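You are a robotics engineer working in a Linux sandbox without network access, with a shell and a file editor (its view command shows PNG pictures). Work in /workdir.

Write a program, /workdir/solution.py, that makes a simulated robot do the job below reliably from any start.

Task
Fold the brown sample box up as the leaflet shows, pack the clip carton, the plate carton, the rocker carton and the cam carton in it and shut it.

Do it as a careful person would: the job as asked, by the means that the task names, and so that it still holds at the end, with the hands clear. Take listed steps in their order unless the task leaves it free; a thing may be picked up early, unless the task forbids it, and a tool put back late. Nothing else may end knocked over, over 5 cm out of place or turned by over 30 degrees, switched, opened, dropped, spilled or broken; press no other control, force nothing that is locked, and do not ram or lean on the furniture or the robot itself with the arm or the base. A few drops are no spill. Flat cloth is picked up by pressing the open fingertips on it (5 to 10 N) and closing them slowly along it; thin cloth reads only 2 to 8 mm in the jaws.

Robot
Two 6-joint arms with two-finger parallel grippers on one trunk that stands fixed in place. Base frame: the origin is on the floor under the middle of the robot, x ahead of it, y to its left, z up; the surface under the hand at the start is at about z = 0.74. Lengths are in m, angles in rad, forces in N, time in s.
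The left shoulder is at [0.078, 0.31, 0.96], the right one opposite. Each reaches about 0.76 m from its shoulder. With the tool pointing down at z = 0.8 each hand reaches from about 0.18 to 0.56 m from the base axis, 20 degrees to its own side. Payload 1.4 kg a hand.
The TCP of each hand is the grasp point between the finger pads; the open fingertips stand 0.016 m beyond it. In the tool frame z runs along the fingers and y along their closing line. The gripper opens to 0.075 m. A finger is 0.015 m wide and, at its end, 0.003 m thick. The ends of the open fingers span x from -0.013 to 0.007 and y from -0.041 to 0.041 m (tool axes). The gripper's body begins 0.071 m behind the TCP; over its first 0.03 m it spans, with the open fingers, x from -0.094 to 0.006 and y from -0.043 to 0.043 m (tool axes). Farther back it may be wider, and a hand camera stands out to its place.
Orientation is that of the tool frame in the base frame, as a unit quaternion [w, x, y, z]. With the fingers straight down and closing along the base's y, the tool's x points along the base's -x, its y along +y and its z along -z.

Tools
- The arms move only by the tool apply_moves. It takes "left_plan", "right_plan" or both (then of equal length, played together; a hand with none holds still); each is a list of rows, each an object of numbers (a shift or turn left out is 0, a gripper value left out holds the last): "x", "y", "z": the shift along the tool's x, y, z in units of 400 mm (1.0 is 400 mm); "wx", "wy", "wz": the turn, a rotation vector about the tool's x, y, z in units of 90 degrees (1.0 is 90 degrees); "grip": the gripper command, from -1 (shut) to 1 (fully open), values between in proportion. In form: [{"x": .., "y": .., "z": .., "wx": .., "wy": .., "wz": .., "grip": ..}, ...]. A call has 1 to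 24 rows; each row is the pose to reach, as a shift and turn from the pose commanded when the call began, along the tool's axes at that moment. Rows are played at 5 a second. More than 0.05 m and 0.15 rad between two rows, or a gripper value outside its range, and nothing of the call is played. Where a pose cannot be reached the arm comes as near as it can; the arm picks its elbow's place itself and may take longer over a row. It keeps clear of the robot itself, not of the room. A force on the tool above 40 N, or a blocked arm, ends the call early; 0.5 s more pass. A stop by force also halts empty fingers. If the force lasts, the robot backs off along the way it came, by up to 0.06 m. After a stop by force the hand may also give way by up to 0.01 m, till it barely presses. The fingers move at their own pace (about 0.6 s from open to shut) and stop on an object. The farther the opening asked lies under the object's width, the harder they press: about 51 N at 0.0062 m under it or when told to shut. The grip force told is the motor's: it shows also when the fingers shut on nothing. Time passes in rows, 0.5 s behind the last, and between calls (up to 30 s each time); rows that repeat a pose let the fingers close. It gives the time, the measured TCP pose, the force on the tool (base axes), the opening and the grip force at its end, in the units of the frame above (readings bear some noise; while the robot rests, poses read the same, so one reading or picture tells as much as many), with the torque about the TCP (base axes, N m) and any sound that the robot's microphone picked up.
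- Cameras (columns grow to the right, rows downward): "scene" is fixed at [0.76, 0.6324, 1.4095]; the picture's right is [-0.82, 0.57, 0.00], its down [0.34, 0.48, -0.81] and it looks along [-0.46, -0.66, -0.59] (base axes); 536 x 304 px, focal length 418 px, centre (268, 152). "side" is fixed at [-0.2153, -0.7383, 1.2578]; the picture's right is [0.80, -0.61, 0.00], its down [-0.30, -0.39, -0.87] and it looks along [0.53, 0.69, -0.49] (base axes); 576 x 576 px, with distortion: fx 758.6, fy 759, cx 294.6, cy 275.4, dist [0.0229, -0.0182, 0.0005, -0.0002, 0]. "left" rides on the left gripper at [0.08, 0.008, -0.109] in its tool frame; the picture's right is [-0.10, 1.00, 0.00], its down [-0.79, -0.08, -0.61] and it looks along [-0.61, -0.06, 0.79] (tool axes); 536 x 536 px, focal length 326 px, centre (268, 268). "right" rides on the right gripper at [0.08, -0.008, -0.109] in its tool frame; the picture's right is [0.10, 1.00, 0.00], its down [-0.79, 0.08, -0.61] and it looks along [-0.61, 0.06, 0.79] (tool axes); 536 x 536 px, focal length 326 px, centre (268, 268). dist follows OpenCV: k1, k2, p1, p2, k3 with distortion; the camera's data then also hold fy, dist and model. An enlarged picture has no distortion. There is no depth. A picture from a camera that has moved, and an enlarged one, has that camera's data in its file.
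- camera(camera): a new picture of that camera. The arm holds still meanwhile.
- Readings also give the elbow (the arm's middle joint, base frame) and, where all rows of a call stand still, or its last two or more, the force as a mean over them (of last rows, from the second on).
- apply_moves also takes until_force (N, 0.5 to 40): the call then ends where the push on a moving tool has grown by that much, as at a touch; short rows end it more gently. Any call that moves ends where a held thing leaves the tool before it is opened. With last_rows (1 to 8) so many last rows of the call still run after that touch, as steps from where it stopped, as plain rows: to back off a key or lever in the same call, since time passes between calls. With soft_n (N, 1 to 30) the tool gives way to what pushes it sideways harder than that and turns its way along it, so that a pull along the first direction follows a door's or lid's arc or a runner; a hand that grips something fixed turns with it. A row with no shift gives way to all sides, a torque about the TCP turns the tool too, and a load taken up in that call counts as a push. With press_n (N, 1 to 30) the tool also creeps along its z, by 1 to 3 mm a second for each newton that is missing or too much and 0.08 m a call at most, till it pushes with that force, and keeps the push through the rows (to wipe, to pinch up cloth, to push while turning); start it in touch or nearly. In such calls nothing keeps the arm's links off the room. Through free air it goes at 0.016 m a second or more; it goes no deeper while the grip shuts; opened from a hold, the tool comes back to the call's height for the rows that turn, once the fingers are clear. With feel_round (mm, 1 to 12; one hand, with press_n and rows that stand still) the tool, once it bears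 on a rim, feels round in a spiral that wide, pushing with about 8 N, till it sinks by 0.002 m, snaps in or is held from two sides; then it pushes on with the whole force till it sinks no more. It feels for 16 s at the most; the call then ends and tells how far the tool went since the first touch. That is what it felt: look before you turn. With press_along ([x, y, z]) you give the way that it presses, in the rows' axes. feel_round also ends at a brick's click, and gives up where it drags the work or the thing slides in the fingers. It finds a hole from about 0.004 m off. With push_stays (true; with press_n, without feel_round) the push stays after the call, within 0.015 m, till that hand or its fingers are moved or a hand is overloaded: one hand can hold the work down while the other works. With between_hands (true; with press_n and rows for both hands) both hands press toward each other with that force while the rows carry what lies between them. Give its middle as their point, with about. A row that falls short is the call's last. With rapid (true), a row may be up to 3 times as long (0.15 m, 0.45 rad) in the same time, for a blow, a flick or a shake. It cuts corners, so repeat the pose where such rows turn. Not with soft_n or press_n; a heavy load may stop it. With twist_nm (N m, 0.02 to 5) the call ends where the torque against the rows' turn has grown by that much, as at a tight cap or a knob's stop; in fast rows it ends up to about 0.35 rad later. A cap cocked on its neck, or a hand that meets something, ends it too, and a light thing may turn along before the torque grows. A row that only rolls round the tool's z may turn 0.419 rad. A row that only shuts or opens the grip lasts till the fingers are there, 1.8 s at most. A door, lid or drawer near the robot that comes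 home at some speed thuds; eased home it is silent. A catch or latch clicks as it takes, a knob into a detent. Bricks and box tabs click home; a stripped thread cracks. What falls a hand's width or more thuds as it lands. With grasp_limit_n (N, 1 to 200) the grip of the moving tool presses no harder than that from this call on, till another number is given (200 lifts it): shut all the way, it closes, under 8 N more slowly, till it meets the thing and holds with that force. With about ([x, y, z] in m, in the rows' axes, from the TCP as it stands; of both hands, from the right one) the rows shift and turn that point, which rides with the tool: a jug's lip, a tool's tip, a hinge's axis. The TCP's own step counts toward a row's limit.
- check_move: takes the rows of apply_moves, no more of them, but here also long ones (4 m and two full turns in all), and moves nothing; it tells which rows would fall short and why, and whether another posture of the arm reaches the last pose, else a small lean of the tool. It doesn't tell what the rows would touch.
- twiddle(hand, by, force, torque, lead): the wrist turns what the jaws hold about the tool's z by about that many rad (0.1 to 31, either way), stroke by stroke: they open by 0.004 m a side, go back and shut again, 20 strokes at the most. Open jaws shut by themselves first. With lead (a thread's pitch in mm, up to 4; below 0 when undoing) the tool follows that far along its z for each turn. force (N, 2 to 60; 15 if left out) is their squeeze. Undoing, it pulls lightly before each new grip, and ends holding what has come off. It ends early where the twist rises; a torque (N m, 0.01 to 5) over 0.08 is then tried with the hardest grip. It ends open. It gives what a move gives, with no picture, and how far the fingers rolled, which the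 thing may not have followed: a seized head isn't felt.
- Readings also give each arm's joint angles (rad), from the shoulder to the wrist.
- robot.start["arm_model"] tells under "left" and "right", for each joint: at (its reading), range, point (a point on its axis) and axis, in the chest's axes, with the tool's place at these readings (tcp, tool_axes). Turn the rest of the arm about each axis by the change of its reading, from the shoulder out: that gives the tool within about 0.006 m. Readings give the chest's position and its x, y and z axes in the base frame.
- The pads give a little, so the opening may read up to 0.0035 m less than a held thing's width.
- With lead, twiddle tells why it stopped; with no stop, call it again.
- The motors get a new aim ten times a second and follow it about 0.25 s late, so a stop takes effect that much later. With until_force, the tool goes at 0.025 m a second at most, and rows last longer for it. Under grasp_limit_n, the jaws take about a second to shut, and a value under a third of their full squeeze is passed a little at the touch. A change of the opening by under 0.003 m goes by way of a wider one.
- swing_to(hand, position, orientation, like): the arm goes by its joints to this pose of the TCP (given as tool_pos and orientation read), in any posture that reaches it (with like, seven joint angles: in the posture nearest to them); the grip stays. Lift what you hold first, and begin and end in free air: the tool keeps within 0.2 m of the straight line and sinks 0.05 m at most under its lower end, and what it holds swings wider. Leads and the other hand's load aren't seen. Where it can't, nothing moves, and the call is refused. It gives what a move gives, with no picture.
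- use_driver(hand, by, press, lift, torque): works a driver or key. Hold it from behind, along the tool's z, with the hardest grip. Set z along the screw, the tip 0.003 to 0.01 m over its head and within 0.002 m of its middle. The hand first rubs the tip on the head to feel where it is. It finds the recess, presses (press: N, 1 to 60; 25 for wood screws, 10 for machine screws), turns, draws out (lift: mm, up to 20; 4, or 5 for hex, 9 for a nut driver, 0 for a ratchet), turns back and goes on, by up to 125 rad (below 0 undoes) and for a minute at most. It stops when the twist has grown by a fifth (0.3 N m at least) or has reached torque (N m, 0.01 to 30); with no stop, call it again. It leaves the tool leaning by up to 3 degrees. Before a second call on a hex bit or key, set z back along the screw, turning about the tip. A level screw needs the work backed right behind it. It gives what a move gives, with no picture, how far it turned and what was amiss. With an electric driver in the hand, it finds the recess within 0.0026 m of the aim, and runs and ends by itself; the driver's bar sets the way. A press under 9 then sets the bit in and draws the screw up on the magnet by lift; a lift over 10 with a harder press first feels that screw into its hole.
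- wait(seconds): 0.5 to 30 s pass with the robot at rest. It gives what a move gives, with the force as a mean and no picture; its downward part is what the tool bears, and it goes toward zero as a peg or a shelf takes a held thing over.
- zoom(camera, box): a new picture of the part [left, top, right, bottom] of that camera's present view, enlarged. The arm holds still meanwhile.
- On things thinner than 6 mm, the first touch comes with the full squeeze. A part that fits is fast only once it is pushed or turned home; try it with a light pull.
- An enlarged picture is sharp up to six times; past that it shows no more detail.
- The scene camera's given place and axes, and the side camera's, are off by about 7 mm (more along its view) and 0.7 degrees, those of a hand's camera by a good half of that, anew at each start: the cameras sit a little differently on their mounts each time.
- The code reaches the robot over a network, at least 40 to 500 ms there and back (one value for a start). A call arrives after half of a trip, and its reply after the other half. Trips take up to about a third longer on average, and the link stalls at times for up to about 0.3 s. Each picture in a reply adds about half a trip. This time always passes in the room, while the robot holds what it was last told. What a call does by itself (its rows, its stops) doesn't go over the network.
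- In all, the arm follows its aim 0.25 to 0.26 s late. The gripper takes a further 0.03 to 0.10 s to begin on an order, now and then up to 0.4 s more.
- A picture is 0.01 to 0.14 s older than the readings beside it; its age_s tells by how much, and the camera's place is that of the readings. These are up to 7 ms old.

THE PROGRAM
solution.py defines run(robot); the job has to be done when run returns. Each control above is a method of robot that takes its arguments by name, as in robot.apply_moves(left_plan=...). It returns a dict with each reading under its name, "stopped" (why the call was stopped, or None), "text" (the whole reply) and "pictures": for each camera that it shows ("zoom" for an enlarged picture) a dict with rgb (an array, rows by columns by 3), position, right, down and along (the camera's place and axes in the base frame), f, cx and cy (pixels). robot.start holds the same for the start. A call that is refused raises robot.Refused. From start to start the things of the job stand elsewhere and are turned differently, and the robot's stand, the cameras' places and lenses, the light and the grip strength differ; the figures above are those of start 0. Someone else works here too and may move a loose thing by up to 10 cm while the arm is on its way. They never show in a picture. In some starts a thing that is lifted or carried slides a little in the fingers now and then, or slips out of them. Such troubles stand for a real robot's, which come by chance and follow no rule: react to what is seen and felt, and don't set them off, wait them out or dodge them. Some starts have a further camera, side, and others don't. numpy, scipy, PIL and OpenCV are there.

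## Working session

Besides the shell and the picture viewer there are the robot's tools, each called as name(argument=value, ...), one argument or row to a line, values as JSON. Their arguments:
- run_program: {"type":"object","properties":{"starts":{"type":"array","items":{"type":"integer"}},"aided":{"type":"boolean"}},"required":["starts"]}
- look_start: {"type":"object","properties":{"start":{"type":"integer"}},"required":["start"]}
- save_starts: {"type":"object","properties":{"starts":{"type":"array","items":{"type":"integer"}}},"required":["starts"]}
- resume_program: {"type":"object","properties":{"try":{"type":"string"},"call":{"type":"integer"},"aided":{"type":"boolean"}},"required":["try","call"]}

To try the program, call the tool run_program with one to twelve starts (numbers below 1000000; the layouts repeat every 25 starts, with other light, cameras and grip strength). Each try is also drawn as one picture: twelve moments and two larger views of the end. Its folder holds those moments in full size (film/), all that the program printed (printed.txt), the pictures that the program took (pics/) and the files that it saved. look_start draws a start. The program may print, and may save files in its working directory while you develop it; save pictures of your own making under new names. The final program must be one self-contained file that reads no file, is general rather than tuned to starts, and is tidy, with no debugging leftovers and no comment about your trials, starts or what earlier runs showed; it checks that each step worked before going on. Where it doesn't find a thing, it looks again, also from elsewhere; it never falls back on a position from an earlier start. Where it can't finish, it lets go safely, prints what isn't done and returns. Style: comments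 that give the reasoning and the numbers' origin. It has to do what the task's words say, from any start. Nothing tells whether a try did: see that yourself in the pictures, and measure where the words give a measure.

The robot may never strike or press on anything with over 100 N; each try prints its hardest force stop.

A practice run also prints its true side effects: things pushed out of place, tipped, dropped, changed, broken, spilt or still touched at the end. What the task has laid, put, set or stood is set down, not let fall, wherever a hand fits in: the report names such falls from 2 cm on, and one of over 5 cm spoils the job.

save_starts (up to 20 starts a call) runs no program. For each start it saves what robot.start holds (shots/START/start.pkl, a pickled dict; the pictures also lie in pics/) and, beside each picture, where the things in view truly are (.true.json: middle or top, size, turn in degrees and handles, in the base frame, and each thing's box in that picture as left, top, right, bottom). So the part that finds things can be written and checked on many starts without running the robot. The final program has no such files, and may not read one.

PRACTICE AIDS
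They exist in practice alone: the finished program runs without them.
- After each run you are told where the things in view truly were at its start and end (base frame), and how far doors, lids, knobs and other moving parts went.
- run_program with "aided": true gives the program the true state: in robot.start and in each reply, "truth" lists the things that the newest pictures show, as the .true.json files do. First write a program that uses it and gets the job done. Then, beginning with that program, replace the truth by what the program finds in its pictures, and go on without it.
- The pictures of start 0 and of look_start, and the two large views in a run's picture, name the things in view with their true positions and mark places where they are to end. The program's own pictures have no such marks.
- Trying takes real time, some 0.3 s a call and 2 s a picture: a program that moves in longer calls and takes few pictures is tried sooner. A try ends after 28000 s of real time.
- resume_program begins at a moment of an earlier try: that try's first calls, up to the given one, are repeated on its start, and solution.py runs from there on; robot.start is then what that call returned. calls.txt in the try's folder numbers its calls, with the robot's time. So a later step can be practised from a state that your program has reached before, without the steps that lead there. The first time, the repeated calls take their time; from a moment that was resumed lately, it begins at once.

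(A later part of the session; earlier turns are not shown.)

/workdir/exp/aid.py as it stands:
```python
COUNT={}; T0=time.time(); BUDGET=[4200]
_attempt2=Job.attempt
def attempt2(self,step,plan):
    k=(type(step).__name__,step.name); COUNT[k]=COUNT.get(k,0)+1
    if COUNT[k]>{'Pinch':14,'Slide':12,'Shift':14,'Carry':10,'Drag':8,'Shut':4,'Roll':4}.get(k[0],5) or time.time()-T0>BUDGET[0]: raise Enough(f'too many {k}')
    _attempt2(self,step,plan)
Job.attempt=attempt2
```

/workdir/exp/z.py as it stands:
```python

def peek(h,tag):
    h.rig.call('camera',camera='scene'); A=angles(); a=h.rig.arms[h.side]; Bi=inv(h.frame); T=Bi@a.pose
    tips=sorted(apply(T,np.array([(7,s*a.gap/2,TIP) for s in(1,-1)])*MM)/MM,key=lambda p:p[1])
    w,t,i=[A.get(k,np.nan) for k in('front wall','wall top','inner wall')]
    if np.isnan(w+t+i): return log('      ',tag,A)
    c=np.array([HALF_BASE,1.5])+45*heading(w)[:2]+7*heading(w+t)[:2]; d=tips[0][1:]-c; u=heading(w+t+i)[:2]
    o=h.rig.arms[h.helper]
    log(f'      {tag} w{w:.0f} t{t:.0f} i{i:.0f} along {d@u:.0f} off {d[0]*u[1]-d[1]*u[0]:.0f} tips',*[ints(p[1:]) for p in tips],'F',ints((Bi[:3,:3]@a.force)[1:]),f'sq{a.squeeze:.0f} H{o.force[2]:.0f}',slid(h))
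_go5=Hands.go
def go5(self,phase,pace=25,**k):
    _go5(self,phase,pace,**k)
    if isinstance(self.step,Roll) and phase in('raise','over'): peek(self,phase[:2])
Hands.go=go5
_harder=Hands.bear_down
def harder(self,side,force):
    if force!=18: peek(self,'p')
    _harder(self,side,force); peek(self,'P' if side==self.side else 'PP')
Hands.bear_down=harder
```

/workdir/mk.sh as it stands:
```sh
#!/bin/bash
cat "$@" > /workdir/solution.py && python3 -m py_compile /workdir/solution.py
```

resume_program(
  try="081_start438",
  call=552,
  aided=true,
)

```text
start 438: the program ran to its end; ended at 1224 s after 50 calls; force stops 0; side effects: none; picture: runs/094_start438/film.png
truly, at the start (base frame, m): brown sample box middle [0.391, -0.2, 0.741], turned -177.0 degrees; clip carton middle [0.417, 0.218, 0.75], turned -76.0 degrees; brown sample box inside top [0.391, -0.201, 0.743], turned -177.0 degrees; plate carton middle [0.458, 0.067, 0.75], turned 16.0 degrees; rocker carton middle [0.572, 0.124, 0.75], turned -51.0 degrees; cam carton middle [0.33, 0.174, 0.75], turned -157.0 degrees; brown sample box right front ear middle [0.286, -0.104, 0.741], turned to -0.0 degrees (shut 90.0, open 0.0); brown sample box right side middle [0.292, -0.205, 0.741], turned to 0.0 degrees (shut 90.0, open 0.0); brown sample box front wall middle [0.385, -0.101, 0.741], turned to -0.0 degrees (shut 90.0, open 0.0); brown sample box wall top middle [0.384, -0.075, 0.741], turned to 0.0 degrees (shut 90.0, open 0.0); brown sample box inner wall middle [0.382, -0.049, 0.741], turned to 0.0 degrees (shut 90.0, open 0.0); brown sample box right back ear middle [0.298, -0.304, 0.741], turned to 0.0 degrees (shut 90.0, open 0.0); cap nut middle [0.365, 0.35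, 0.748], turned -90.0 degrees; brown sample box left front ear middle [0.484, -0.092, 0.741], turned to -0.0 degrees (shut 90.0, open 0.0); brown sample box back wall middle [0.397, -0.299, 0.741], turned to -0.0 degrees (shut 90.0, open 0.0); brown sample box left side middle [0.49, -0.194, 0.741], turned to 0.0 degrees (shut 90.0, open 0.0)
truly, at the end (base frame, m): brown sample box middle [0.401, -0.187, 0.741], turned -178.0 degrees; clip carton middle [0.417, 0.218, 0.75], turned -76.0 degrees; brown sample box inside top [0.401, -0.189, 0.743], turned -178.0 degrees; plate carton middle [0.493, 0.175, 0.75], turned 1.0 degrees; rocker carton middle [0.572, 0.124, 0.75], turned -51.0 degrees; cam carton middle [0.33, 0.174, 0.75], turned -157.0 degrees; brown sample box right back ear middle [0.352, -0.26, 0.764], turned to 94.2 degrees (shut 90.0, open 0.0); brown sample box right side middle [0.325, -0.189, 0.764], turned to 89.3 degrees (shut 90.0, open 0.0); brown sample box wall top middle [0.399, -0.113, 0.787], turned to 88.8 degrees (shut 90.0, open 0.0); brown sample box back wall middle [0.404, -0.286, 0.741], turned to 0.0 degrees (shut 90.0, open 0.0); brown sample box right front ear middle [0.351, -0.115, 0.764], turned to 89.6 degrees (shut 90.0, open 0.0); brown sample box left back ear middle [0.455, -0.257, 0.764], turned to 93.6 degrees (shut 90.0, open 0.0); brown sample box inner wall middle [0.399, -0.117, 0.764], turned to 90.3 degrees (shut 90.0, open 0.0); brown sample box front wall middle [0.399, -0.11, 0.764], turned to 89.4 degrees (shut 90.0, open 0.0); brown sample box right lid wing middle [0.318, -0.386, 0.742], turned to 0.4 degrees (shut 90.0, open 0.0); brown sample box left side middle [0.478, -0.185, 0.764], turned to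 89.3 degrees (shut 90.0, open 0.0)
truly, parts that move: brown sample box right front ear turns from 90 (shut) to 0 (open) degrees: -0 at the start, -0 to 114.1 on the way, 89.6 at the end; brown sample box right side turns from 90 (shut) to 0 (open) degrees: 0 at the start, 0 to 91.7 on the way, 89.3 at the end; brown sample box front wall turns from 90 (shut) to 0 (open) degrees: -0 at the start, -0 to 91 on the way, 89.4 at the end; brown sample box wall top turns from 90 (shut) to 0 (open) degrees: 0 at the start, 0 to 90.3 on the way, 88.8 at the end; brown sample box inner wall turns from 90 (shut) to 0 (open) degrees: 0 at the start, 0 to 116.8 on the way, 90.3 at the end; brown sample box right back ear turns from 90 (shut) to 0 (open) degrees: 0 at the start, 0 to 94.2 on the way, 94.2 at the end; brown sample box left front ear turns from 90 (shut) to 0 (open) degrees: -0 at the start, -0 to 115.5 on the way, 89.6 at the end; brown sample box back wall turns from 90 (shut) to 0 (open) degrees: -0 at the start, -0 to 4.6 on the way, 0 at the end
```

```bash
cd /workdir && cut -c1-150 runs/094_start438/log.txt | grep -v aim | head -60
```

```text
box 404,-183,1 {clip: 425,223,99, plate: 496,173,2, rocker: 577,121,-50, cam: 332,173,22}
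#555 Roll front wall l13 cam -160 lean 51>127 x-49 | cam -137 lean 32>-60 x6 cam 90 lean 18>-33 x66 
    down: err -1,-1,1 gap 4/3 sq 0 F -2,1,3 
    raise: err 1,-5,9 gap 75/75 sq 0 F -1,4,3 
      ra w74 t53 i6 along 18 off 6 tips 76,68 137,23 F 4,3 sq0 H16 
    over: err 1,4,1 gap 51/50 sq 2 F -2,4,6 
      ov w82 t74 i11 along 33 off 4 tips 44,60 86,31 F 4,6 sq2 H17 
    tuck: err 2,2,4 gap 51/50 sq 2 F 1,0,6 {Rside: 90, Rfront ear: 114, Lside: 90, Lfront ear: 116, front wall: 88, wall top: 84, inner wall: 14} 
    close: err 1,1,13 gap 42/37 sq 19 F -1,1,11 {Rside: 92, Lside: 92, inner wall: 17} 
    tuck: err 4,7,0 gap 51/50 sq 2 F -1,1,8 {Rfront ear: 104, Lfront ear: 107, front wall: 83, wall top: 90, inner wall: 15} 
    close: err 1,4,11 gap 43/37 sq 9 F -2,4,12 {wall top: 86, inner wall: 22} 
    push: err 3,-1,12 gap 35/27 sq 21 F -3,4,12 
    shut: err 2,-6,16 gap 25/12 sq 49 F -2,7,12 {Rside: 85, Rfront ear: 91, Lfront ear: 96, front wall: 91, wall top: 28, inner wall: 117} 
    push: err -5,15,-15 gap 23/27 sq 0 F -2,3,3 
    shut: err -5,2,-2 gap 13/12 sq 55 F -5,10,8 {Rside: 88, back wall: 3, Lside: 88, Lfront ear: 90, wall top: 69, inner wall: 111} 
    held: err -5,-1,-13 gap 9/10 sq 22 F -1,0,0 
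    held: err -5,-2,-12 gap 9/10 sq 13 F 0,-2,1 
  NOTE heard: click, click
    eased: err -1,0,-2 gap 14/15 sq 0 F 1,2,-1 
    open: err -1,1,-4 gap 75/75 sq 0 F 1,-2,-1 
    leave: err 0,-4,-3 gap 75/75 sq 0 F 0,-3,1 
    look 2: [0.0, 0.0] [0.4 0.6 0.1] [(90, (0.6)), (90, (0.0)), (90, (0.0))]
  => 402,-190,1 {front wall: 90, wall top: 90, inner wall: 90, Lside: 91, Lfront ear: 90, Rside: 88, Rfront ear: 90} 
GAVE UP next
end 1223s real 85s calls 602
```

```bash
cd /workdir && rm -rf old/src_v14 && cp -r src old/src_v14 && ./mk.sh src/*.py exp/dev.py exp/aid.py exp/x.py exp/z.py
```

```text
(no output)
```

run_program(
  starts=[462,463,464,465,466,467,468,469,470,471,472,473],
  aided=true,
)

```text
start 462: the program ran to its end; ended at 1713 s after 1020 calls; force stops 3, the hardest at 40 N; side effects: none; picture: runs/095_start462/film.png
truly, at the start (base frame, m): brown sample box middle [0.263, 0.242, 0.741], turned 180.0 degrees; clip carton middle [0.426, 0.407, 0.75], turned 130.0 degrees; brown sample box inside top [0.263, 0.24, 0.743], turned 180.0 degrees; plate carton middle [0.455, 0.228, 0.75], turned 55.0 degrees; rocker carton middle [0.545, 0.504, 0.75], turned -163.0 degrees; cam carton middle [0.289, 0.506, 0.75], turned -24.0 degrees; brown sample box lid middle [0.262, 0.049, 0.741], turned to 0.0 degrees (shut 90.0, open 0.0); brown sample box inner wall middle [0.264, 0.393, 0.741], turned to 0.0 degrees (shut 90.0, open 0.0); brown sample box wall top middle [0.264, 0.367, 0.741], turned to -0.0 degrees (shut 90.0, open 0.0); brown sample box front wall middle [0.264, 0.341, 0.741], turned to -0.0 degrees (shut 90.0, open 0.0); brown sample box lid flap middle [0.261, -0.041, 0.741], turned to 0.0 degrees (shut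 90.0, open 0.0); brown sample box left lid wing middle [0.351, 0.045, 0.741], turned to 0.0 degrees (shut 90.0, open 0.0); brown sample box right lid wing middle [0.173, 0.046, 0.741], turned to 0.0 degrees (shut 90.0, open 0.0); brown sample box left front ear middle [0.363, 0.343, 0.741], turned to -0.0 degrees (shut 90.0, open 0.0); brown sample box back wall middle [0.262, 0.143, 0.741], turned to -0.0 degrees (shut 90.0, open 0.0); brown sample box right front ear middle [0.165, 0.344, 0.741], turned to -0.0 degrees (shut 90.0, open 0.0)
truly, at the end (base frame, m): brown sample box middle [0.393, 0.071, 0.741], turned -164.0 degrees; clip carton middle [0.432, 0.048, 0.753], turned -164.0 degrees; brown sample box inside top [0.393, 0.07, 0.743], turned -164.0 degrees; plate carton middle [0.371, 0.029, 0.753], turned 17.0 degrees; rocker carton middle [0.35, 0.087, 0.753], turned -164.0 degrees; cam carton middle [0.417, 0.105, 0.753], turned 16.0 degrees; brown sample box wall top middle [0.372, 0.142, 0.787], turned to 79.6 degrees (shut 90.0, open 0.0); brown sample box front wall middle [0.371, 0.145, 0.764], turned to 89.5 degrees (shut 90.0, open 0.0); brown sample box left front ear middle [0.418, 0.155, 0.764], turned to 89.6 degrees (shut 90.0, open 0.0); brown sample box inner wall middle [0.373, 0.138, 0.766], turned to 99.4 degrees (shut 90.0, open 0.0); brown sample box lid flap middle [0.374, 0.134, 0.767], turned to 86.4 degrees (shut 90.0, open 0.0); brown sample box right front ear middle [0.326, 0.128, 0.764], turned to 89.6 degrees (shut 90.0, open 0.0); rocker middle [0.405, 0.603, 0.747], turned -84.0 degrees; dimmer knob middle [0.33, 0.65, 0.747], turned -90.0 degrees; brown sample box lid middle [0.395, 0.064, 0.786], turned to 93.2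 degrees (shut 90.0, open 0.0); cap nut middle [0.265, 0.65, 0.748], turned -90.0 degrees
truly, parts that move: brown sample box lid turns from 90 (shut) to 0 (open) degrees: 0 at the start, -8 to 93.2 on the way, 93.2 at the end; brown sample box inner wall turns from 90 (shut) to 0 (open) degrees: 0 at the start, 0 to 111.8 on the way, 99.4 at the end; brown sample box wall top turns from 90 (shut) to 0 (open) degrees: -0 at the start, -0.2 to 92 on the way, 79.6 at the end; brown sample box front wall turns from 90 (shut) to 0 (open) degrees: -0 at the start, -1.3 to 95.1 on the way, 89.5 at the end; brown sample box lid flap turns from 90 (shut) to 0 (open) degrees: 0 at the start, 0 to 123 on the way, 86.4 at the end; brown sample box left lid wing turns from 90 (shut) to 0 (open) degrees: 0 at the start, 0 to 99.9 on the way, 90.1 at the end; brown sample box right lid wing turns from 90 (shut) to 0 (open) degrees: 0 at the start, 0 to 111.5 on the way, 90.5 at the end; brown sample box left front ear turns from 90 (shut) to 0 (open) degrees: -0 at the start, -0 to 166.8 on the way, 89.6 at the end
Setback at the right side: stopped in row 3 (left hand): the force on the tool passed its limit at 40 N (the readings are from after the stop); the commanded pose is now the measured one
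Setback at the front wall: stopped in row 3 (left hand): the force on the tool passed its limit at 40 N (the readings are from after the stop); the commanded pose is now the measured one
Setback at the front wall: stopped in row 1 (right hand): the arm was blocked; the commanded pose is now the measured one
Setback at the right lid wing: stopped in row 1 (right hand): the force on the tool passed its limit at 40 N (the readings are from after the stop); the commanded pose is now the measured one
The box is folded, packed and shut.

start 463: the program ran to its end; ended at 1412 s after 910 calls; force stops 1, the hardest at 40 N; side effects: none; picture: runs/095_start463/film.png
truly, at the start (base frame, m): brown sample box middle [0.391, -0.2, 0.741], turned -177.0 degrees; clip carton middle [0.417, 0.218, 0.75], turned -76.0 degrees; brown sample box inside top [0.391, -0.201, 0.743], turned -177.0 degrees; plate carton middle [0.458, 0.067, 0.75], turned 16.0 degrees; rocker carton middle [0.572, 0.124, 0.75], turned -51.0 degrees; cam carton middle [0.33, 0.174, 0.75], turned -157.0 degrees; brown sample box right front ear middle [0.286, -0.104, 0.741], turned to -0.0 degrees (shut 90.0, open 0.0); brown sample box front wall middle [0.385, -0.101, 0.741], turned to -0.0 degrees (shut 90.0, open 0.0); brown sample box wall top middle [0.384, -0.075, 0.741], turned to 0.0 degrees (shut 90.0, open 0.0); brown sample box right side middle [0.292, -0.205, 0.741], turned to 0.0 degrees (shut 90.0, open 0.0); brown sample box inner wall middle [0.382, -0.049, 0.741], turned to 0.0 degrees (shut 90.0, open 0.0); brown sample box left front ear middle [0.484, -0.092, 0.741], turned to -0.0 degrees (shut 90.0, open 0.0); cap nut middle [0.365, 0.35, 0.748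], turned -90.0 degrees; brown sample box left side middle [0.49, -0.194, 0.741], turned to 0.0 degrees (shut 90.0, open 0.0); dimmer knob middle [0.43, 0.35, 0.747], turned -90.0 degrees; brown sample box right back ear middle [0.298, -0.304, 0.741], turned to 0.0 degrees (shut 90.0, open 0.0)
truly, at the end (base frame, m): brown sample box middle [0.34, -0.149, 0.741], turned -163.0 degrees; clip carton middle [0.323, -0.193, 0.753], turned -163.0 degrees; brown sample box inside top [0.341, -0.15, 0.743], turned -163.0 degrees; plate carton middle [0.301, -0.13, 0.753], turned -162.0 degrees; rocker carton middle [0.375, -0.167, 0.753], turned -165.0 degrees; cam carton middle [0.361, -0.112, 0.753], turned 17.0 degrees; cap nut middle [0.365, 0.35, 0.748], turned -90.0 degrees; brown sample box right back ear middle [0.313, -0.234, 0.764], turned to 89.3 degrees (shut 90.0, open 0.0); dimmer knob middle [0.43, 0.35, 0.747], turned -90.0 degrees; brown sample box back wall middle [0.363, -0.223, 0.764], turned to 87.2 degrees (shut 90.0, open 0.0); brown sample box left back ear middle [0.411, -0.204, 0.764], turned to 89.4 degrees (shut 90.0, open 0.0); brown sample box lid middle [0.342, -0.155, 0.786], turned to 93.4 degrees (shut 90.0, open 0.0); brown sample box right lid wing middle [0.273, -0.174, 0.768], turned to 91.3 degrees (shut 90.0, open 0.0); rocker middle [0.505, 0.359, 0.747], turned -94.0 degrees; brown sample box right side middle [0.267, -0.171, 0.764], turned to 89.3 degrees (shut 90.0, open 0.0); rocker middle [0.505, 0.415, 0.747], turned -87.0 degrees
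truly, parts that move: brown sample box right front ear turns from 90 (shut) to 0 (open) degrees: -0 at the start, -3 to 165.8 on the way, 89.6 at the end; brown sample box front wall turns from 90 (shut) to 0 (open) degrees: -0 at the start, -0.1 to 93.3 on the way, 89.3 at the end; brown sample box wall top turns from 90 (shut) to 0 (open) degrees: 0 at the start, -0.2 to 90.2 on the way, 88.7 at the end; brown sample box right side turns from 90 (shut) to 0 (open) degrees: 0 at the start, 0 to 108.5 on the way, 89.3 at the end; brown sample box inner wall turns from 90 (shut) to 0 (open) degrees: 0 at the start, 0 to 117.4 on the way, 90.4 at the end; brown sample box left front ear turns from 90 (shut) to 0 (open) degrees: -0 at the start, -0 to 163.8 on the way, 89.6 at the end; brown sample box left side turns from 90 (shut) to 0 (open) degrees: 0 at the start, 0 to 105 on the way, 89.3 at the end; brown sample box right back ear turns from 90 (shut) to 0 (open) degrees: 0 at the start, -3.2 to 172 on the way, 89.3 at the end
Setback at the left side: stopped in row 18 (right hand): the force on the tool passed its limit at 40 N (the readings are from after the stop); the commanded pose is now the measured one
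The box is folded, packed and shut.

start 464: the program ran to its end; ended at 1798 s after 1062 calls; force stops 0; side effects: none; picture: runs/095_start464/film.png
truly, at the start (base frame, m): brown sample box middle [0.347, -0.128, 0.741], turned 142.0 degrees; clip carton middle [0.693, 0.122, 0.75], turned -35.0 degrees; brown sample box inside top [0.346, -0.129, 0.743], turned 142.0 degrees; plate carton middle [0.598, 0.25, 0.75], turned 102.0 degrees; rocker carton middle [0.634, -0.027, 0.75], turned -162.0 degrees; cam carton middle [0.454, 0.073, 0.75], turned -49.0 degrees; brown sample box right side middle [0.27, -0.066, 0.741], turned to 0.0 degrees (shut 90.0, open 0.0); brown sample box right back ear middle [0.209, -0.144, 0.741], turned to 0.0 degrees (shut 90.0, open 0.0); brown sample box back wall middle [0.286, -0.206, 0.741], turned to -0.0 degrees (shut 90.0, open 0.0); brown sample box right front ear middle [0.333, 0.013, 0.741], turned to -0.0 degrees (shut 90.0, open 0.0); brown sample box front wall middle [0.409, -0.05, 0.741], turned to -0.0 degrees (shut 90.0, open 0.0); brown sample box right lid wing middle [0.156, -0.227, 0.741], turned to 0.0 degrees (shut 90.0, open 0.0); brown sample box wall top middle [0.425, -0.03, 0.741], turned to -0.0 degrees (shut 90.0, open 0.0); brown sample box lid middle [0.228, -0.28, 0.741], turned to 0.0 degrees (shut 90.0, open 0.0); brown sample box left side middle [0.425, -0.189, 0.741], turned to 0.0 degrees (shut 90.0, open 0.0); brown sample box inner wall middle [0.441, -0.009, 0.741], turned to 0.0 degrees (shut 90.0, open 0.0)
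truly, at the end (base frame, m): brown sample box middle [0.358, -0.003, 0.741], turned 179.0 degrees; clip carton middle [0.324, 0.023, 0.753], turned -1.0 degrees; brown sample box inside top [0.358, -0.004, 0.743], turned 179.0 degrees; plate carton middle [0.388, 0.017, 0.753], turned -1.0 degrees; rocker carton middle [0.394, -0.039, 0.753], turned -180.0 degrees; cam carton middle [0.323, -0.031, 0.753], turned -1.0 degrees; leaflet middle [0.531, -0.305, 0.873], turned -135.0 degrees; brown sample box wall top middle [0.359, 0.071, 0.787], turned to 88.4 degrees (shut 90.0, open 0.0); brown sample box back wall middle [0.357, -0.08, 0.764], turned to 87.4 degrees (shut 90.0, open 0.0); brown sample box right back ear middle [0.306, -0.075, 0.764], turned to 89.4 degrees (shut 90.0, open 0.0); brown sample box front wall middle [0.359, 0.074, 0.764], turned to 89.3 degrees (shut 90.0, open 0.0); brown sample box right front ear middle [0.311, 0.072, 0.764], turned to 89.6 degrees (shut 90.0, open 0.0); brown sample box left back ear middle [0.408, -0.077, 0.764], turned to 89.4 degrees (shut 90.0, open 0.0); brown sample box inner wall middle [0.359, 0.067, 0.764], turned to 90.7 degrees (shut 90.0, open 0.0); brown sample box lid flap middle [0.359, 0.063, 0.766], turned to 85.9 degrees (shut 90.0, open 0.0); brown sample box left front ear middle [0.408, 0.07, 0.764], turned to 89.6 degrees (shut 90.0, open 0.0)
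truly, parts that move: brown sample box right side turns from 90 (shut) to 0 (open) degrees: 0 at the start, 0 to 110.6 on the way, 89.3 at the end; brown sample box right back ear turns from 90 (shut) to 0 (open) degrees: 0 at the start, 0 to 172 on the way, 89.4 at the end; brown sample box back wall turns from 90 (shut) to 0 (open) degrees: -0 at the start, -0.3 to 87.4 on the way, 87.4 at the end; brown sample box right front ear turns from 90 (shut) to 0 (open) degrees: -0 at the start, -0 to 170.3 on the way, 89.6 at the end; brown sample box front wall turns from 90 (shut) to 0 (open) degrees: -0 at the start, -0.1 to 94.5 on the way, 89.3 at the end; brown sample box right lid wing turns from 90 (shut) to 0 (open) degrees: 0 at the start, 0 to 115.7 on the way, 90.4 at the end; brown sample box wall top turns from 90 (shut) to 0 (open) degrees: -0 at the start, -0.1 to 90.1 on the way, 88.4 at the end; brown sample box lid turns from 90 (shut) to 0 (open) degrees: 0 at the start, -1.1 to 93.7 on the way, 93.7 at the end
The box is folded, packed and shut.

start 465: the program ran to its end; ended at 1884 s after 1114 calls; force stops 1, the hardest at 40 N; side effects: none; picture: runs/095_start465/film.png
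truly, at the start (base frame, m): brown sample box middle [0.287, -0.12, 0.741], turned 123.0 degrees; clip carton middle [0.455, 0.035, 0.75], turned 109.0 degrees; brown sample box inside top [0.286, -0.12, 0.743], turned 123.0 degrees; plate carton middle [0.548, 0.073, 0.75], turned 143.0 degrees; rocker carton middle [0.631, 0.092, 0.75], turned -37.0 degrees; cam carton middle [0.56, -0.068, 0.75], turned 140.0 degrees; brown sample box left side middle [0.342, -0.202, 0.741], turned to 0.0 degrees (shut 90.0, open 0.0); leaflet middle [0.498, -0.332, 0.873], turned -135.0 degrees; brown sample box left front ear middle [0.427, -0.147, 0.741], turned to -0.0 degrees (shut 90.0, open 0.0); brown sample box left back ear middle [0.259, -0.256, 0.741], turned to 0.0 degrees (shut 90.0, open 0.0); brown sample box front wall middle [0.371, -0.065, 0.741], turned to -0.0 degrees (shut 90.0, open 0.0); brown sample box back wall middle [0.204, -0.174, 0.741], turned to -0.0 degrees (shut 90.0, open 0.0); brown sample box wall top middle [0.392, -0.051, 0.741], turned to -0.0 degrees (shut 90.0, open 0.0); brown sample box inner wall middle [0.414, -0.037, 0.741], turned to 0.0 degrees (shut 90.0, open 0.0); brown sample box right front ear middle [0.318, 0.019, 0.741], turned to -0.0 degrees (shut 90.0, open 0.0); brown sample box left lid wing middle [0.172, -0.301, 0.741], turned to 0.0 degrees (shut 90.0, open 0.0)
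truly, at the end (base frame, m): brown sample box middle [0.374, -0.059, 0.741], turned 166.0 degrees; clip carton middle [0.354, -0.03, 0.753], turned -14.0 degrees; brown sample box inside top [0.373, -0.06, 0.743], turned 166.0 degrees; plate carton middle [0.409, -0.043, 0.753], turned 166.0 degrees; rocker carton middle [0.394, -0.1, 0.753], turned -16.0 degrees; cam carton middle [0.336, -0.083, 0.753], turned 165.0 degrees; leaflet middle [0.505, -0.342, 0.873], turned -136.0 degrees; brown sample box back wall middle [0.355, -0.134, 0.764], turned to 88.2 degrees (shut 90.0, open 0.0); brown sample box left back ear middle [0.405, -0.143, 0.764], turned to 89.4 degrees (shut 90.0, open 0.0); brown sample box right back ear middle [0.306, -0.117, 0.764], turned to 89.4 degrees (shut 90.0, open 0.0); brown sample box lid middle [0.372, -0.065, 0.786], turned to 92.5 degrees (shut 90.0, open 0.0); brown sample box left lid wing middle [0.443, -0.08, 0.768], turned to 89.3 degrees (shut 90.0, open 0.0); cap nut middle [0.612, 0.308, 0.748], turned -135.0 degrees; brown sample box left side middle [0.448, -0.078, 0.764], turned to 89.2 degrees (shut 90.0, open 0.0); brown sample box right lid wing middle [0.303, -0.044, 0.768], turned to 90.3 degrees (shut 90.0, open 0.0); brown sample box right side middle [0.299, -0.04, 0.764], turned to 89.2 degrees (shut 90.0, open 0.0)
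truly, parts that move: brown sample box left side turns from 90 (shut) to 0 (open) degrees: 0 at the start, 0 to 111.7 on the way, 89.2 at the end; brown sample box left front ear turns from 90 (shut) to 0 (open) degrees: -0 at the start, -1 to 168.2 on the way, 89.6 at the end; brown sample box left back ear turns from 90 (shut) to 0 (open) degrees: 0 at the start, -1.4 to 172 on the way, 89.4 at the end; brown sample box front wall turns from 90 (shut) to 0 (open) degrees: -0 at the start, -0.1 to 95.3 on the way, 89.3 at the end; brown sample box back wall turns from 90 (shut) to 0 (open) degrees: -0 at the start, -0.5 to 88.2 on the way, 88.2 at the end; brown sample box wall top turns from 90 (shut) to 0 (open) degrees: -0 at the start, -0.1 to 90 on the way, 88.4 at the end; brown sample box inner wall turns from 90 (shut) to 0 (open) degrees: 0 at the start, -0.1 to 118.9 on the way, 90.6 at the end; brown sample box right front ear turns from 90 (shut) to 0 (open) degrees: -0 at the start, -0 to 167.1 on the way, 89.6 at the end
Setback at the clip carton: the clip carton is not in the jaws
Setback at the right lid wing: stopped in row 2 (right hand): the force on the tool passed its limit at 40 N (the readings are from after the stop); the commanded pose is now the measured one
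Setback at the cam carton: the fingers did not get to their place (down)
Setback at the cam carton: the fingers did not get to their place (down)
The box is folded, packed and shut.

start 466: the program ran to its end; ended at 1893 s after 1141 calls; force stops 0; side effects: none; picture: runs/095_start466/film.png
truly, at the start (base frame, m): brown sample box middle [0.306, -0.087, 0.741], turned 120.0 degrees; clip carton middle [0.566, 0.257, 0.75], turned 39.0 degrees; brown sample box inside top [0.305, -0.088, 0.743], turned 120.0 degrees; plate carton middle [0.496, 0.146, 0.75], turned 88.0 degrees; rocker carton middle [0.654, -0.031, 0.75], turned 163.0 degrees; cam carton middle [0.387, 0.129, 0.75], turned 162.0 degrees; brown sample box back wall middle [0.221, -0.137, 0.741], turned to -0.0 degrees (shut 90.0, open 0.0); brown sample box right side middle [0.256, -0.001, 0.741], turned to 0.0 degrees (shut 90.0, open 0.0); brown sample box right back ear middle [0.171, -0.051, 0.741], turned to 0.0 degrees (shut 90.0, open 0.0); brown sample box right front ear middle [0.345, 0.05, 0.741], turned to -0.0 degrees (shut 90.0, open 0.0); brown sample box left side middle [0.356, -0.173, 0.741], turned to 0.0 degrees (shut 90.0, open 0.0); brown sample box front wall middle [0.392, -0.037, 0.741], turned to -0.0 degrees (shut 90.0, open 0.0); brown sample box left back ear middle [0.271, -0.222, 0.741], turned to 0.0 degrees (shut 90.0, open 0.0); brown sample box lid middle [0.139, -0.184, 0.741], turned to 0.0 degrees (shut 90.0, open 0.0); brown sample box wall top middle [0.415, -0.024, 0.741], turned to -0.0 degrees (shut 90.0, open 0.0); brown sample box right lid wing middle [0.092, -0.109, 0.741], turned to 0.0 degrees (shut 90.0, open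 0.0)
truly, at the end (base frame, m): brown sample box middle [0.38, 0.059, 0.741], turned -173.0 degrees; clip carton middle [0.407, 0.09, 0.753], turned 6.0 degrees; brown sample box inside top [0.381, 0.058, 0.743], turned -173.0 degrees; plate carton middle [0.416, 0.027, 0.753], turned -172.0 degrees; rocker carton middle [0.342, 0.081, 0.753], turned -173.0 degrees; cam carton middle [0.348, 0.023, 0.753], turned -173.0 degrees; leaflet middle [0.473, -0.312, 0.873], turned -130.0 degrees; brown sample box wall top middle [0.371, 0.132, 0.786], turned to 91.9 degrees (shut 90.0, open 0.0); brown sample box front wall middle [0.371, 0.136, 0.764], turned to 89.4 degrees (shut 90.0, open 0.0); brown sample box right front ear middle [0.323, 0.126, 0.764], turned to 89.6 degrees (shut 90.0, open 0.0); brown sample box inner wall middle [0.372, 0.129, 0.764], turned to 87.2 degrees (shut 90.0, open 0.0); brown sample box left front ear middle [0.418, 0.138, 0.764], turned to 89.6 degrees (shut 90.0, open 0.0); brown sample box lid flap middle [0.372, 0.124, 0.762], turned to 84.4 degrees (shut 90.0, open 0.0); cap nut middle [0.612, 0.308, 0.748], turned -135.0 degrees; brown sample box lid middle [0.381, 0.052, 0.783], turned to 95.1 degrees (shut 90.0, open 0.0); brown sample box right side middle [0.304, 0.05, 0.764], turned to 89.6 degrees (shut 90.0, open 0.0)
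truly, parts that move: brown sample box back wall turns from 90 (shut) to 0 (open) degrees: -0 at the start, -0.3 to 87.4 on the way, 87.4 at the end; brown sample box right side turns from 90 (shut) to 0 (open) degrees: 0 at the start, 0 to 118.8 on the way, 89.6 at the end; brown sample box right back ear turns from 90 (shut) to 0 (open) degrees: 0 at the start, 0 to 172 on the way, 89.4 at the end; brown sample box right front ear turns from 90 (shut) to 0 (open) degrees: -0 at the start, -0 to 169.6 on the way, 89.6 at the end; brown sample box left side turns from 90 (shut) to 0 (open) degrees: 0 at the start, 0 to 106.5 on the way, 91 at the end; brown sample box front wall turns from 90 (shut) to 0 (open) degrees: -0 at the start, -0.1 to 94.4 on the way, 89.4 at the end; brown sample box left back ear turns from 90 (shut) to 0 (open) degrees: 0 at the start, 0 to 172 on the way, 89.4 at the end; brown sample box lid turns from 90 (shut) to 0 (open) degrees: 0 at the start, -1 to 95.1 on the way, 95.1 at the end
Setback at the front wall: the front wall is not in the jaws
The box is folded, packed and shut.

start 467: the program ran to its end; ended at 1886 s after 1212 calls; force stops 0; side effects: none; picture: runs/095_start467/film.png
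truly, at the start (base frame, m): brown sample box middle [0.362, -0.13, 0.741], turned 109.0 degrees; clip carton middle [0.672, -0.092, 0.75], turned 47.0 degrees; brown sample box inside top [0.36, -0.131, 0.743], turned 109.0 degrees; plate carton middle [0.589, -0.076, 0.75], turned 131.0 degrees; rocker carton middle [0.701, 0.075, 0.75], turned -40.0 degrees; cam carton middle [0.6, 0.084, 0.75], turned 87.0 degrees; brown sample box back wall middle [0.268, -0.162, 0.741], turned to -0.0 degrees (shut 90.0, open 0.0); brown sample box left back ear middle [0.3, -0.255, 0.741], turned to 0.0 degrees (shut 90.0, open 0.0); brown sample box right back ear middle [0.237, -0.068, 0.741], turned to 0.0 degrees (shut 90.0, open 0.0); brown sample box left side middle [0.394, -0.224, 0.741], turned to -0.0 degrees (shut 90.0, open 0.0); brown sample box lid middle [0.179, -0.192, 0.741], turned to -0.0 degrees (shut 90.0, open 0.0); brown sample box right side middle [0.33, -0.036, 0.741], turned to -0.0 degrees (shut 90.0, open 0.0); brown sample box left lid wing middle [0.205, -0.277, 0.741], turned to 0.0 degrees (shut 90.0, open 0.0); brown sample box right lid wing middle [0.148, -0.108, 0.741], turned to 0.0 degrees (shut 90.0, open 0.0); brown sample box front wall middle [0.456, -0.098, 0.741], turned to -0.0 degrees (shut 90.0, open 0.0); brown sample box left front ear middle [0.49, -0.191, 0.741], turned to -0.0 degrees (shut 90.0, open 0.0)
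truly, at the end (base frame, m): brown sample box middle [0.4, -0.129, 0.741], turned 163.0 degrees; clip carton middle [0.356, -0.145, 0.753], turned -18.0 degrees; brown sample box inside top [0.4, -0.13, 0.743], turned 163.0 degrees; plate carton middle [0.381, -0.09, 0.753], turned 161.0 degrees; rocker carton middle [0.443, -0.115, 0.753], turned -18.0 degrees; cam carton middle [0.415, -0.169, 0.753], turned -18.0 degrees; leaflet middle [0.476, -0.45, 0.873], turned -145.0 degrees; brown sample box back wall middle [0.377, -0.203, 0.764], turned to 87.5 degrees (shut 90.0, open 0.0); brown sample box right back ear middle [0.33, -0.183, 0.764], turned to 91.0 degrees (shut 90.0, open 0.0); brown sample box left back ear middle [0.428, -0.214, 0.764], turned to 90.9 degrees (shut 90.0, open 0.0); brown sample box lid middle [0.398, -0.135, 0.785], turned to 93.7 degrees (shut 90.0, open 0.0); brown sample box right lid wing middle [0.331, -0.112, 0.768], turned to 90.9 degrees (shut 90.0, open 0.0); brown sample box left lid wing middle [0.468, -0.154, 0.768], turned to 89.4 degrees (shut 90.0, open 0.0); brown sample box right side middle [0.327, -0.106, 0.764], turned to 89.5 degrees (shut 90.0, open 0.0); brown sample box left side middle [0.474, -0.151, 0.764], turned to 89.5 degrees (shut 90.0, open 0.0); brown sample box wall top middle [0.422, -0.059, 0.787], turned to 87.8 degrees (shut 90.0, open 0.0)
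truly, parts that move: brown sample box back wall turns from 90 (shut) to 0 (open) degrees: -0 at the start, -0.3 to 87.7 on the way, 87.5 at the end; brown sample box left back ear turns from 90 (shut) to 0 (open) degrees: 0 at the start, 0 to 172 on the way, 90.9 at the end; brown sample box right back ear turns from 90 (shut) to 0 (open) degrees: 0 at the start, 0 to 172 on the way, 91 at the end; brown sample box left side turns from 90 (shut) to 0 (open) degrees: -0 at the start, -0 to 112.4 on the way, 89.5 at the end; brown sample box lid turns from 90 (shut) to 0 (open) degrees: -0 at the start, -1.1 to 93.7 on the way, 93.7 at the end; brown sample box right side turns from 90 (shut) to 0 (open) degrees: -0 at the start, -0 to 105.9 on the way, 89.5 at the end; brown sample box left lid wing turns from 90 (shut) to 0 (open) degrees: 0 at the start, 0 to 121.7 on the way, 89.4 at the end; brown sample box right lid wing turns from 90 (shut) to 0 (open) degrees: 0 at the start, 0 to 120.3 on the way, 90.9 at the end
Setback at the front wall: the front wall is not in the jaws
Setback at the box: a hand fell short
The box is folded, packed and shut.

start 468: the program ran to its end; ended at 1694 s after 1064 calls; force stops 2, the hardest at 40 N; side effects: none; picture: runs/095_start468/film.png
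truly, at the start (base frame, m): brown sample box middle [0.269, -0.16, 0.741], turned 107.0 degrees; clip carton middle [0.497, 0.141, 0.75], turned -170.0 degrees; brown sample box inside top [0.268, -0.16, 0.743], turned 107.0 degrees; plate carton middle [0.576, 0.069, 0.75], turned 51.0 degrees; rocker carton middle [0.381, 0.095, 0.75], turned -169.0 degrees; cam carton middle [0.457, -0.018, 0.75], turned 41.0 degrees; leaflet middle [0.488, -0.309, 0.873], turned -137.0 degrees; brown sample box left front ear middle [0.395, -0.225, 0.741], turned to -0.0 degrees (shut 90.0, open 0.0); brown sample box front wall middle [0.364, -0.131, 0.741], turned to -0.0 degrees (shut 90.0, open 0.0); brown sample box wall top middle [0.389, -0.123, 0.741], turned to 0.0 degrees (shut 90.0, open 0.0); brown sample box left side middle [0.298, -0.255, 0.741], turned to 0.0 degrees (shut 90.0, open 0.0); brown sample box inner wall middle [0.413, -0.116, 0.741], turned to 0.0 degrees (shut 90.0, open 0.0); brown sample box right front ear middle [0.338, -0.035, 0.741], turned to -0.0 degrees (shut 90.0, open 0.0); brown sample box left back ear middle [0.203, -0.283, 0.741], turned to 0.0 degrees (shut 90.0, open 0.0); brown sample box right side middle [0.24, -0.065, 0.741], turned to 0.0 degrees (shut 90.0, open 0.0); brown sample box back wall middle [0.174, -0.188, 0.741], turned to -0.0 degrees (shut 90.0, open 0.0)
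truly, at the end (base frame, m): brown sample box middle [0.378, 0.032, 0.741], turned 178.0 degrees; clip carton middle [0.413, 0.0, 0.753], turned 178.0 degrees; brown sample box inside top [0.378, 0.03, 0.743], turned 178.0 degrees; plate carton middle [0.409, 0.058, 0.753], turned -2.0 degrees; rocker carton middle [0.348, 0.0, 0.753], turned 178.0 degrees; cam carton middle [0.35, 0.056, 0.753], turned 178.0 degrees; leaflet middle [0.5, -0.309, 0.873], turned -137.0 degrees; brown sample box wall top middle [0.381, 0.105, 0.786], turned to 91.1 degrees (shut 90.0, open 0.0); brown sample box right front ear middle [0.333, 0.107, 0.764], turned to 89.6 degrees (shut 90.0, open 0.0); brown sample box front wall middle [0.381, 0.109, 0.764], turned to 89.3 degrees (shut 90.0, open 0.0); brown sample box inner wall middle [0.381, 0.101, 0.764], turned to 88.0 degrees (shut 90.0, open 0.0); brown sample box lid flap middle [0.381, 0.097, 0.764], turned to 85.2 degrees (shut 90.0, open 0.0); brown sample box left front ear middle [0.429, 0.103, 0.764], turned to 89.6 degrees (shut 90.0, open 0.0); cap nut middle [0.612, 0.308, 0.748], turned -135.0 degrees; brown sample box back wall middle [0.375, -0.046, 0.764], turned to 87.3 degrees (shut 90.0, open 0.0); brown sample box right back ear middle [0.324, -0.04, 0.764], turned to 89.4 degrees (shut 90.0, open 0.0)
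truly, parts that move: brown sample box left front ear turns from 90 (shut) to 0 (open) degrees: -0 at the start, -0.4 to 169.6 on the way, 89.6 at the end; brown sample box front wall turns from 90 (shut) to 0 (open) degrees: -0 at the start, -0.1 to 93.4 on the way, 89.3 at the end; brown sample box wall top turns from 90 (shut) to 0 (open) degrees: 0 at the start, -0.1 to 97.3 on the way, 91.1 at the end; brown sample box left side turns from 90 (shut) to 0 (open) degrees: 0 at the start, 0 to 110.3 on the way, 89.8 at the end; brown sample box inner wall turns from 90 (shut) to 0 (open) degrees: 0 at the start, 0 to 109.3 on the way, 88 at the end; brown sample box right front ear turns from 90 (shut) to 0 (open) degrees: -0 at the start, -0 to 172 on the way, 89.6 at the end; brown sample box left back ear turns from 90 (shut) to 0 (open) degrees: 0 at the start, -0.2 to 172 on the way, 89.4 at the end; brown sample box right side turns from 90 (shut) to 0 (open) degrees: 0 at the start, 0 to 110 on the way, 89.5 at the end
Setback at the right side: stopped in row 17 (right hand): the force on the tool passed its limit at 40 N (the readings are from after the stop); the commanded pose is now the measured one
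Setback at the right lid wing: stopped in row 1 (right hand): the force on the tool passed its limit at 40 N (the readings are from after the stop); the commanded pose is now the measured one
The box is folded, packed and shut.

start 469: the program ran to its end; ended at 1874 s after 1091 calls; force stops 0; side effects: none; picture: runs/095_start469/film.png
truly, at the start (base frame, m): brown sample box middle [0.29, -0.101, 0.741], turned 121.0 degrees; clip carton middle [0.6, 0.234, 0.75], turned 161.0 degrees; brown sample box inside top [0.289, -0.102, 0.743], turned 121.0 degrees; plate carton middle [0.503, 0.085, 0.75], turned 7.0 degrees; rocker carton middle [0.567, 0.145, 0.75], turned 55.0 degrees; cam carton middle [0.437, 0.171, 0.75], turned 115.0 degrees; brown sample box front wall middle [0.376, -0.051, 0.741], turned to -0.0 degrees (shut 90.0, open 0.0); brown sample box wall top middle [0.398, -0.037, 0.741], turned to -0.0 degrees (shut 90.0, open 0.0); brown sample box left side middle [0.341, -0.186, 0.741], turned to 0.0 degrees (shut 90.0, open 0.0); brown sample box right side middle [0.24, -0.016, 0.741], turned to 0.0 degrees (shut 90.0, open 0.0); brown sample box left front ear middle [0.428, -0.135, 0.741], turned to -0.0 degrees (shut 90.0, open 0.0); brown sample box inner wall middle [0.42, -0.024, 0.741], turned to 0.0 degrees (shut 90.0, open 0.0); brown sample box right front ear middle [0.328, 0.036, 0.741], turned to -0.0 degrees (shut 90.0, open 0.0); brown sample box back wall middle [0.205, -0.152, 0.741], turned to -0.0 degrees (shut 90.0, open 0.0); brown sample box left back ear middle [0.256, -0.236, 0.741], turned to 0.0 degrees (shut 90.0, open 0.0); brown sample box right back ear middle [0.155, -0.066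, 0.741], turned to 0.0 degrees (shut 90.0, open 0.0)
truly, at the end (base frame, m): brown sample box middle [0.379, 0.062, 0.741], turned -172.0 degrees; clip carton middle [0.418, 0.037, 0.753], turned -172.0 degrees; brown sample box inside top [0.379, 0.06, 0.743], turned -172.0 degrees; plate carton middle [0.357, 0.027, 0.753], turned 8.0 degrees; rocker carton middle [0.347, 0.081, 0.753], turned -171.0 degrees; cam carton middle [0.403, 0.092, 0.753], turned 7.0 degrees; leaflet middle [0.471, -0.346, 0.873], turned -137.0 degrees; brown sample box wall top middle [0.368, 0.135, 0.786], turned to 93.3 degrees (shut 90.0, open 0.0); brown sample box front wall middle [0.368, 0.138, 0.764], turned to 89.4 degrees (shut 90.0, open 0.0); brown sample box inner wall middle [0.369, 0.131, 0.764], turned to 85.8 degrees (shut 90.0, open 0.0); brown sample box left front ear middle [0.416, 0.141, 0.764], turned to 89.6 degrees (shut 90.0, open 0.0); brown sample box lid flap middle [0.37, 0.126, 0.762], turned to 84.4 degrees (shut 90.0, open 0.0); brown sample box lid middle [0.38, 0.055, 0.783], turned to 95.1 degrees (shut 90.0, open 0.0); cap nut middle [0.612, 0.308, 0.748], turned -135.0 degrees; brown sample box right side middle [0.303, 0.05, 0.764], turned to 89.6 degrees (shut 90.0, open 0.0); brown sample box right lid wing middle [0.309, 0.046, 0.766], turned to 89.9 degrees (shut 90.0, open 0.0)
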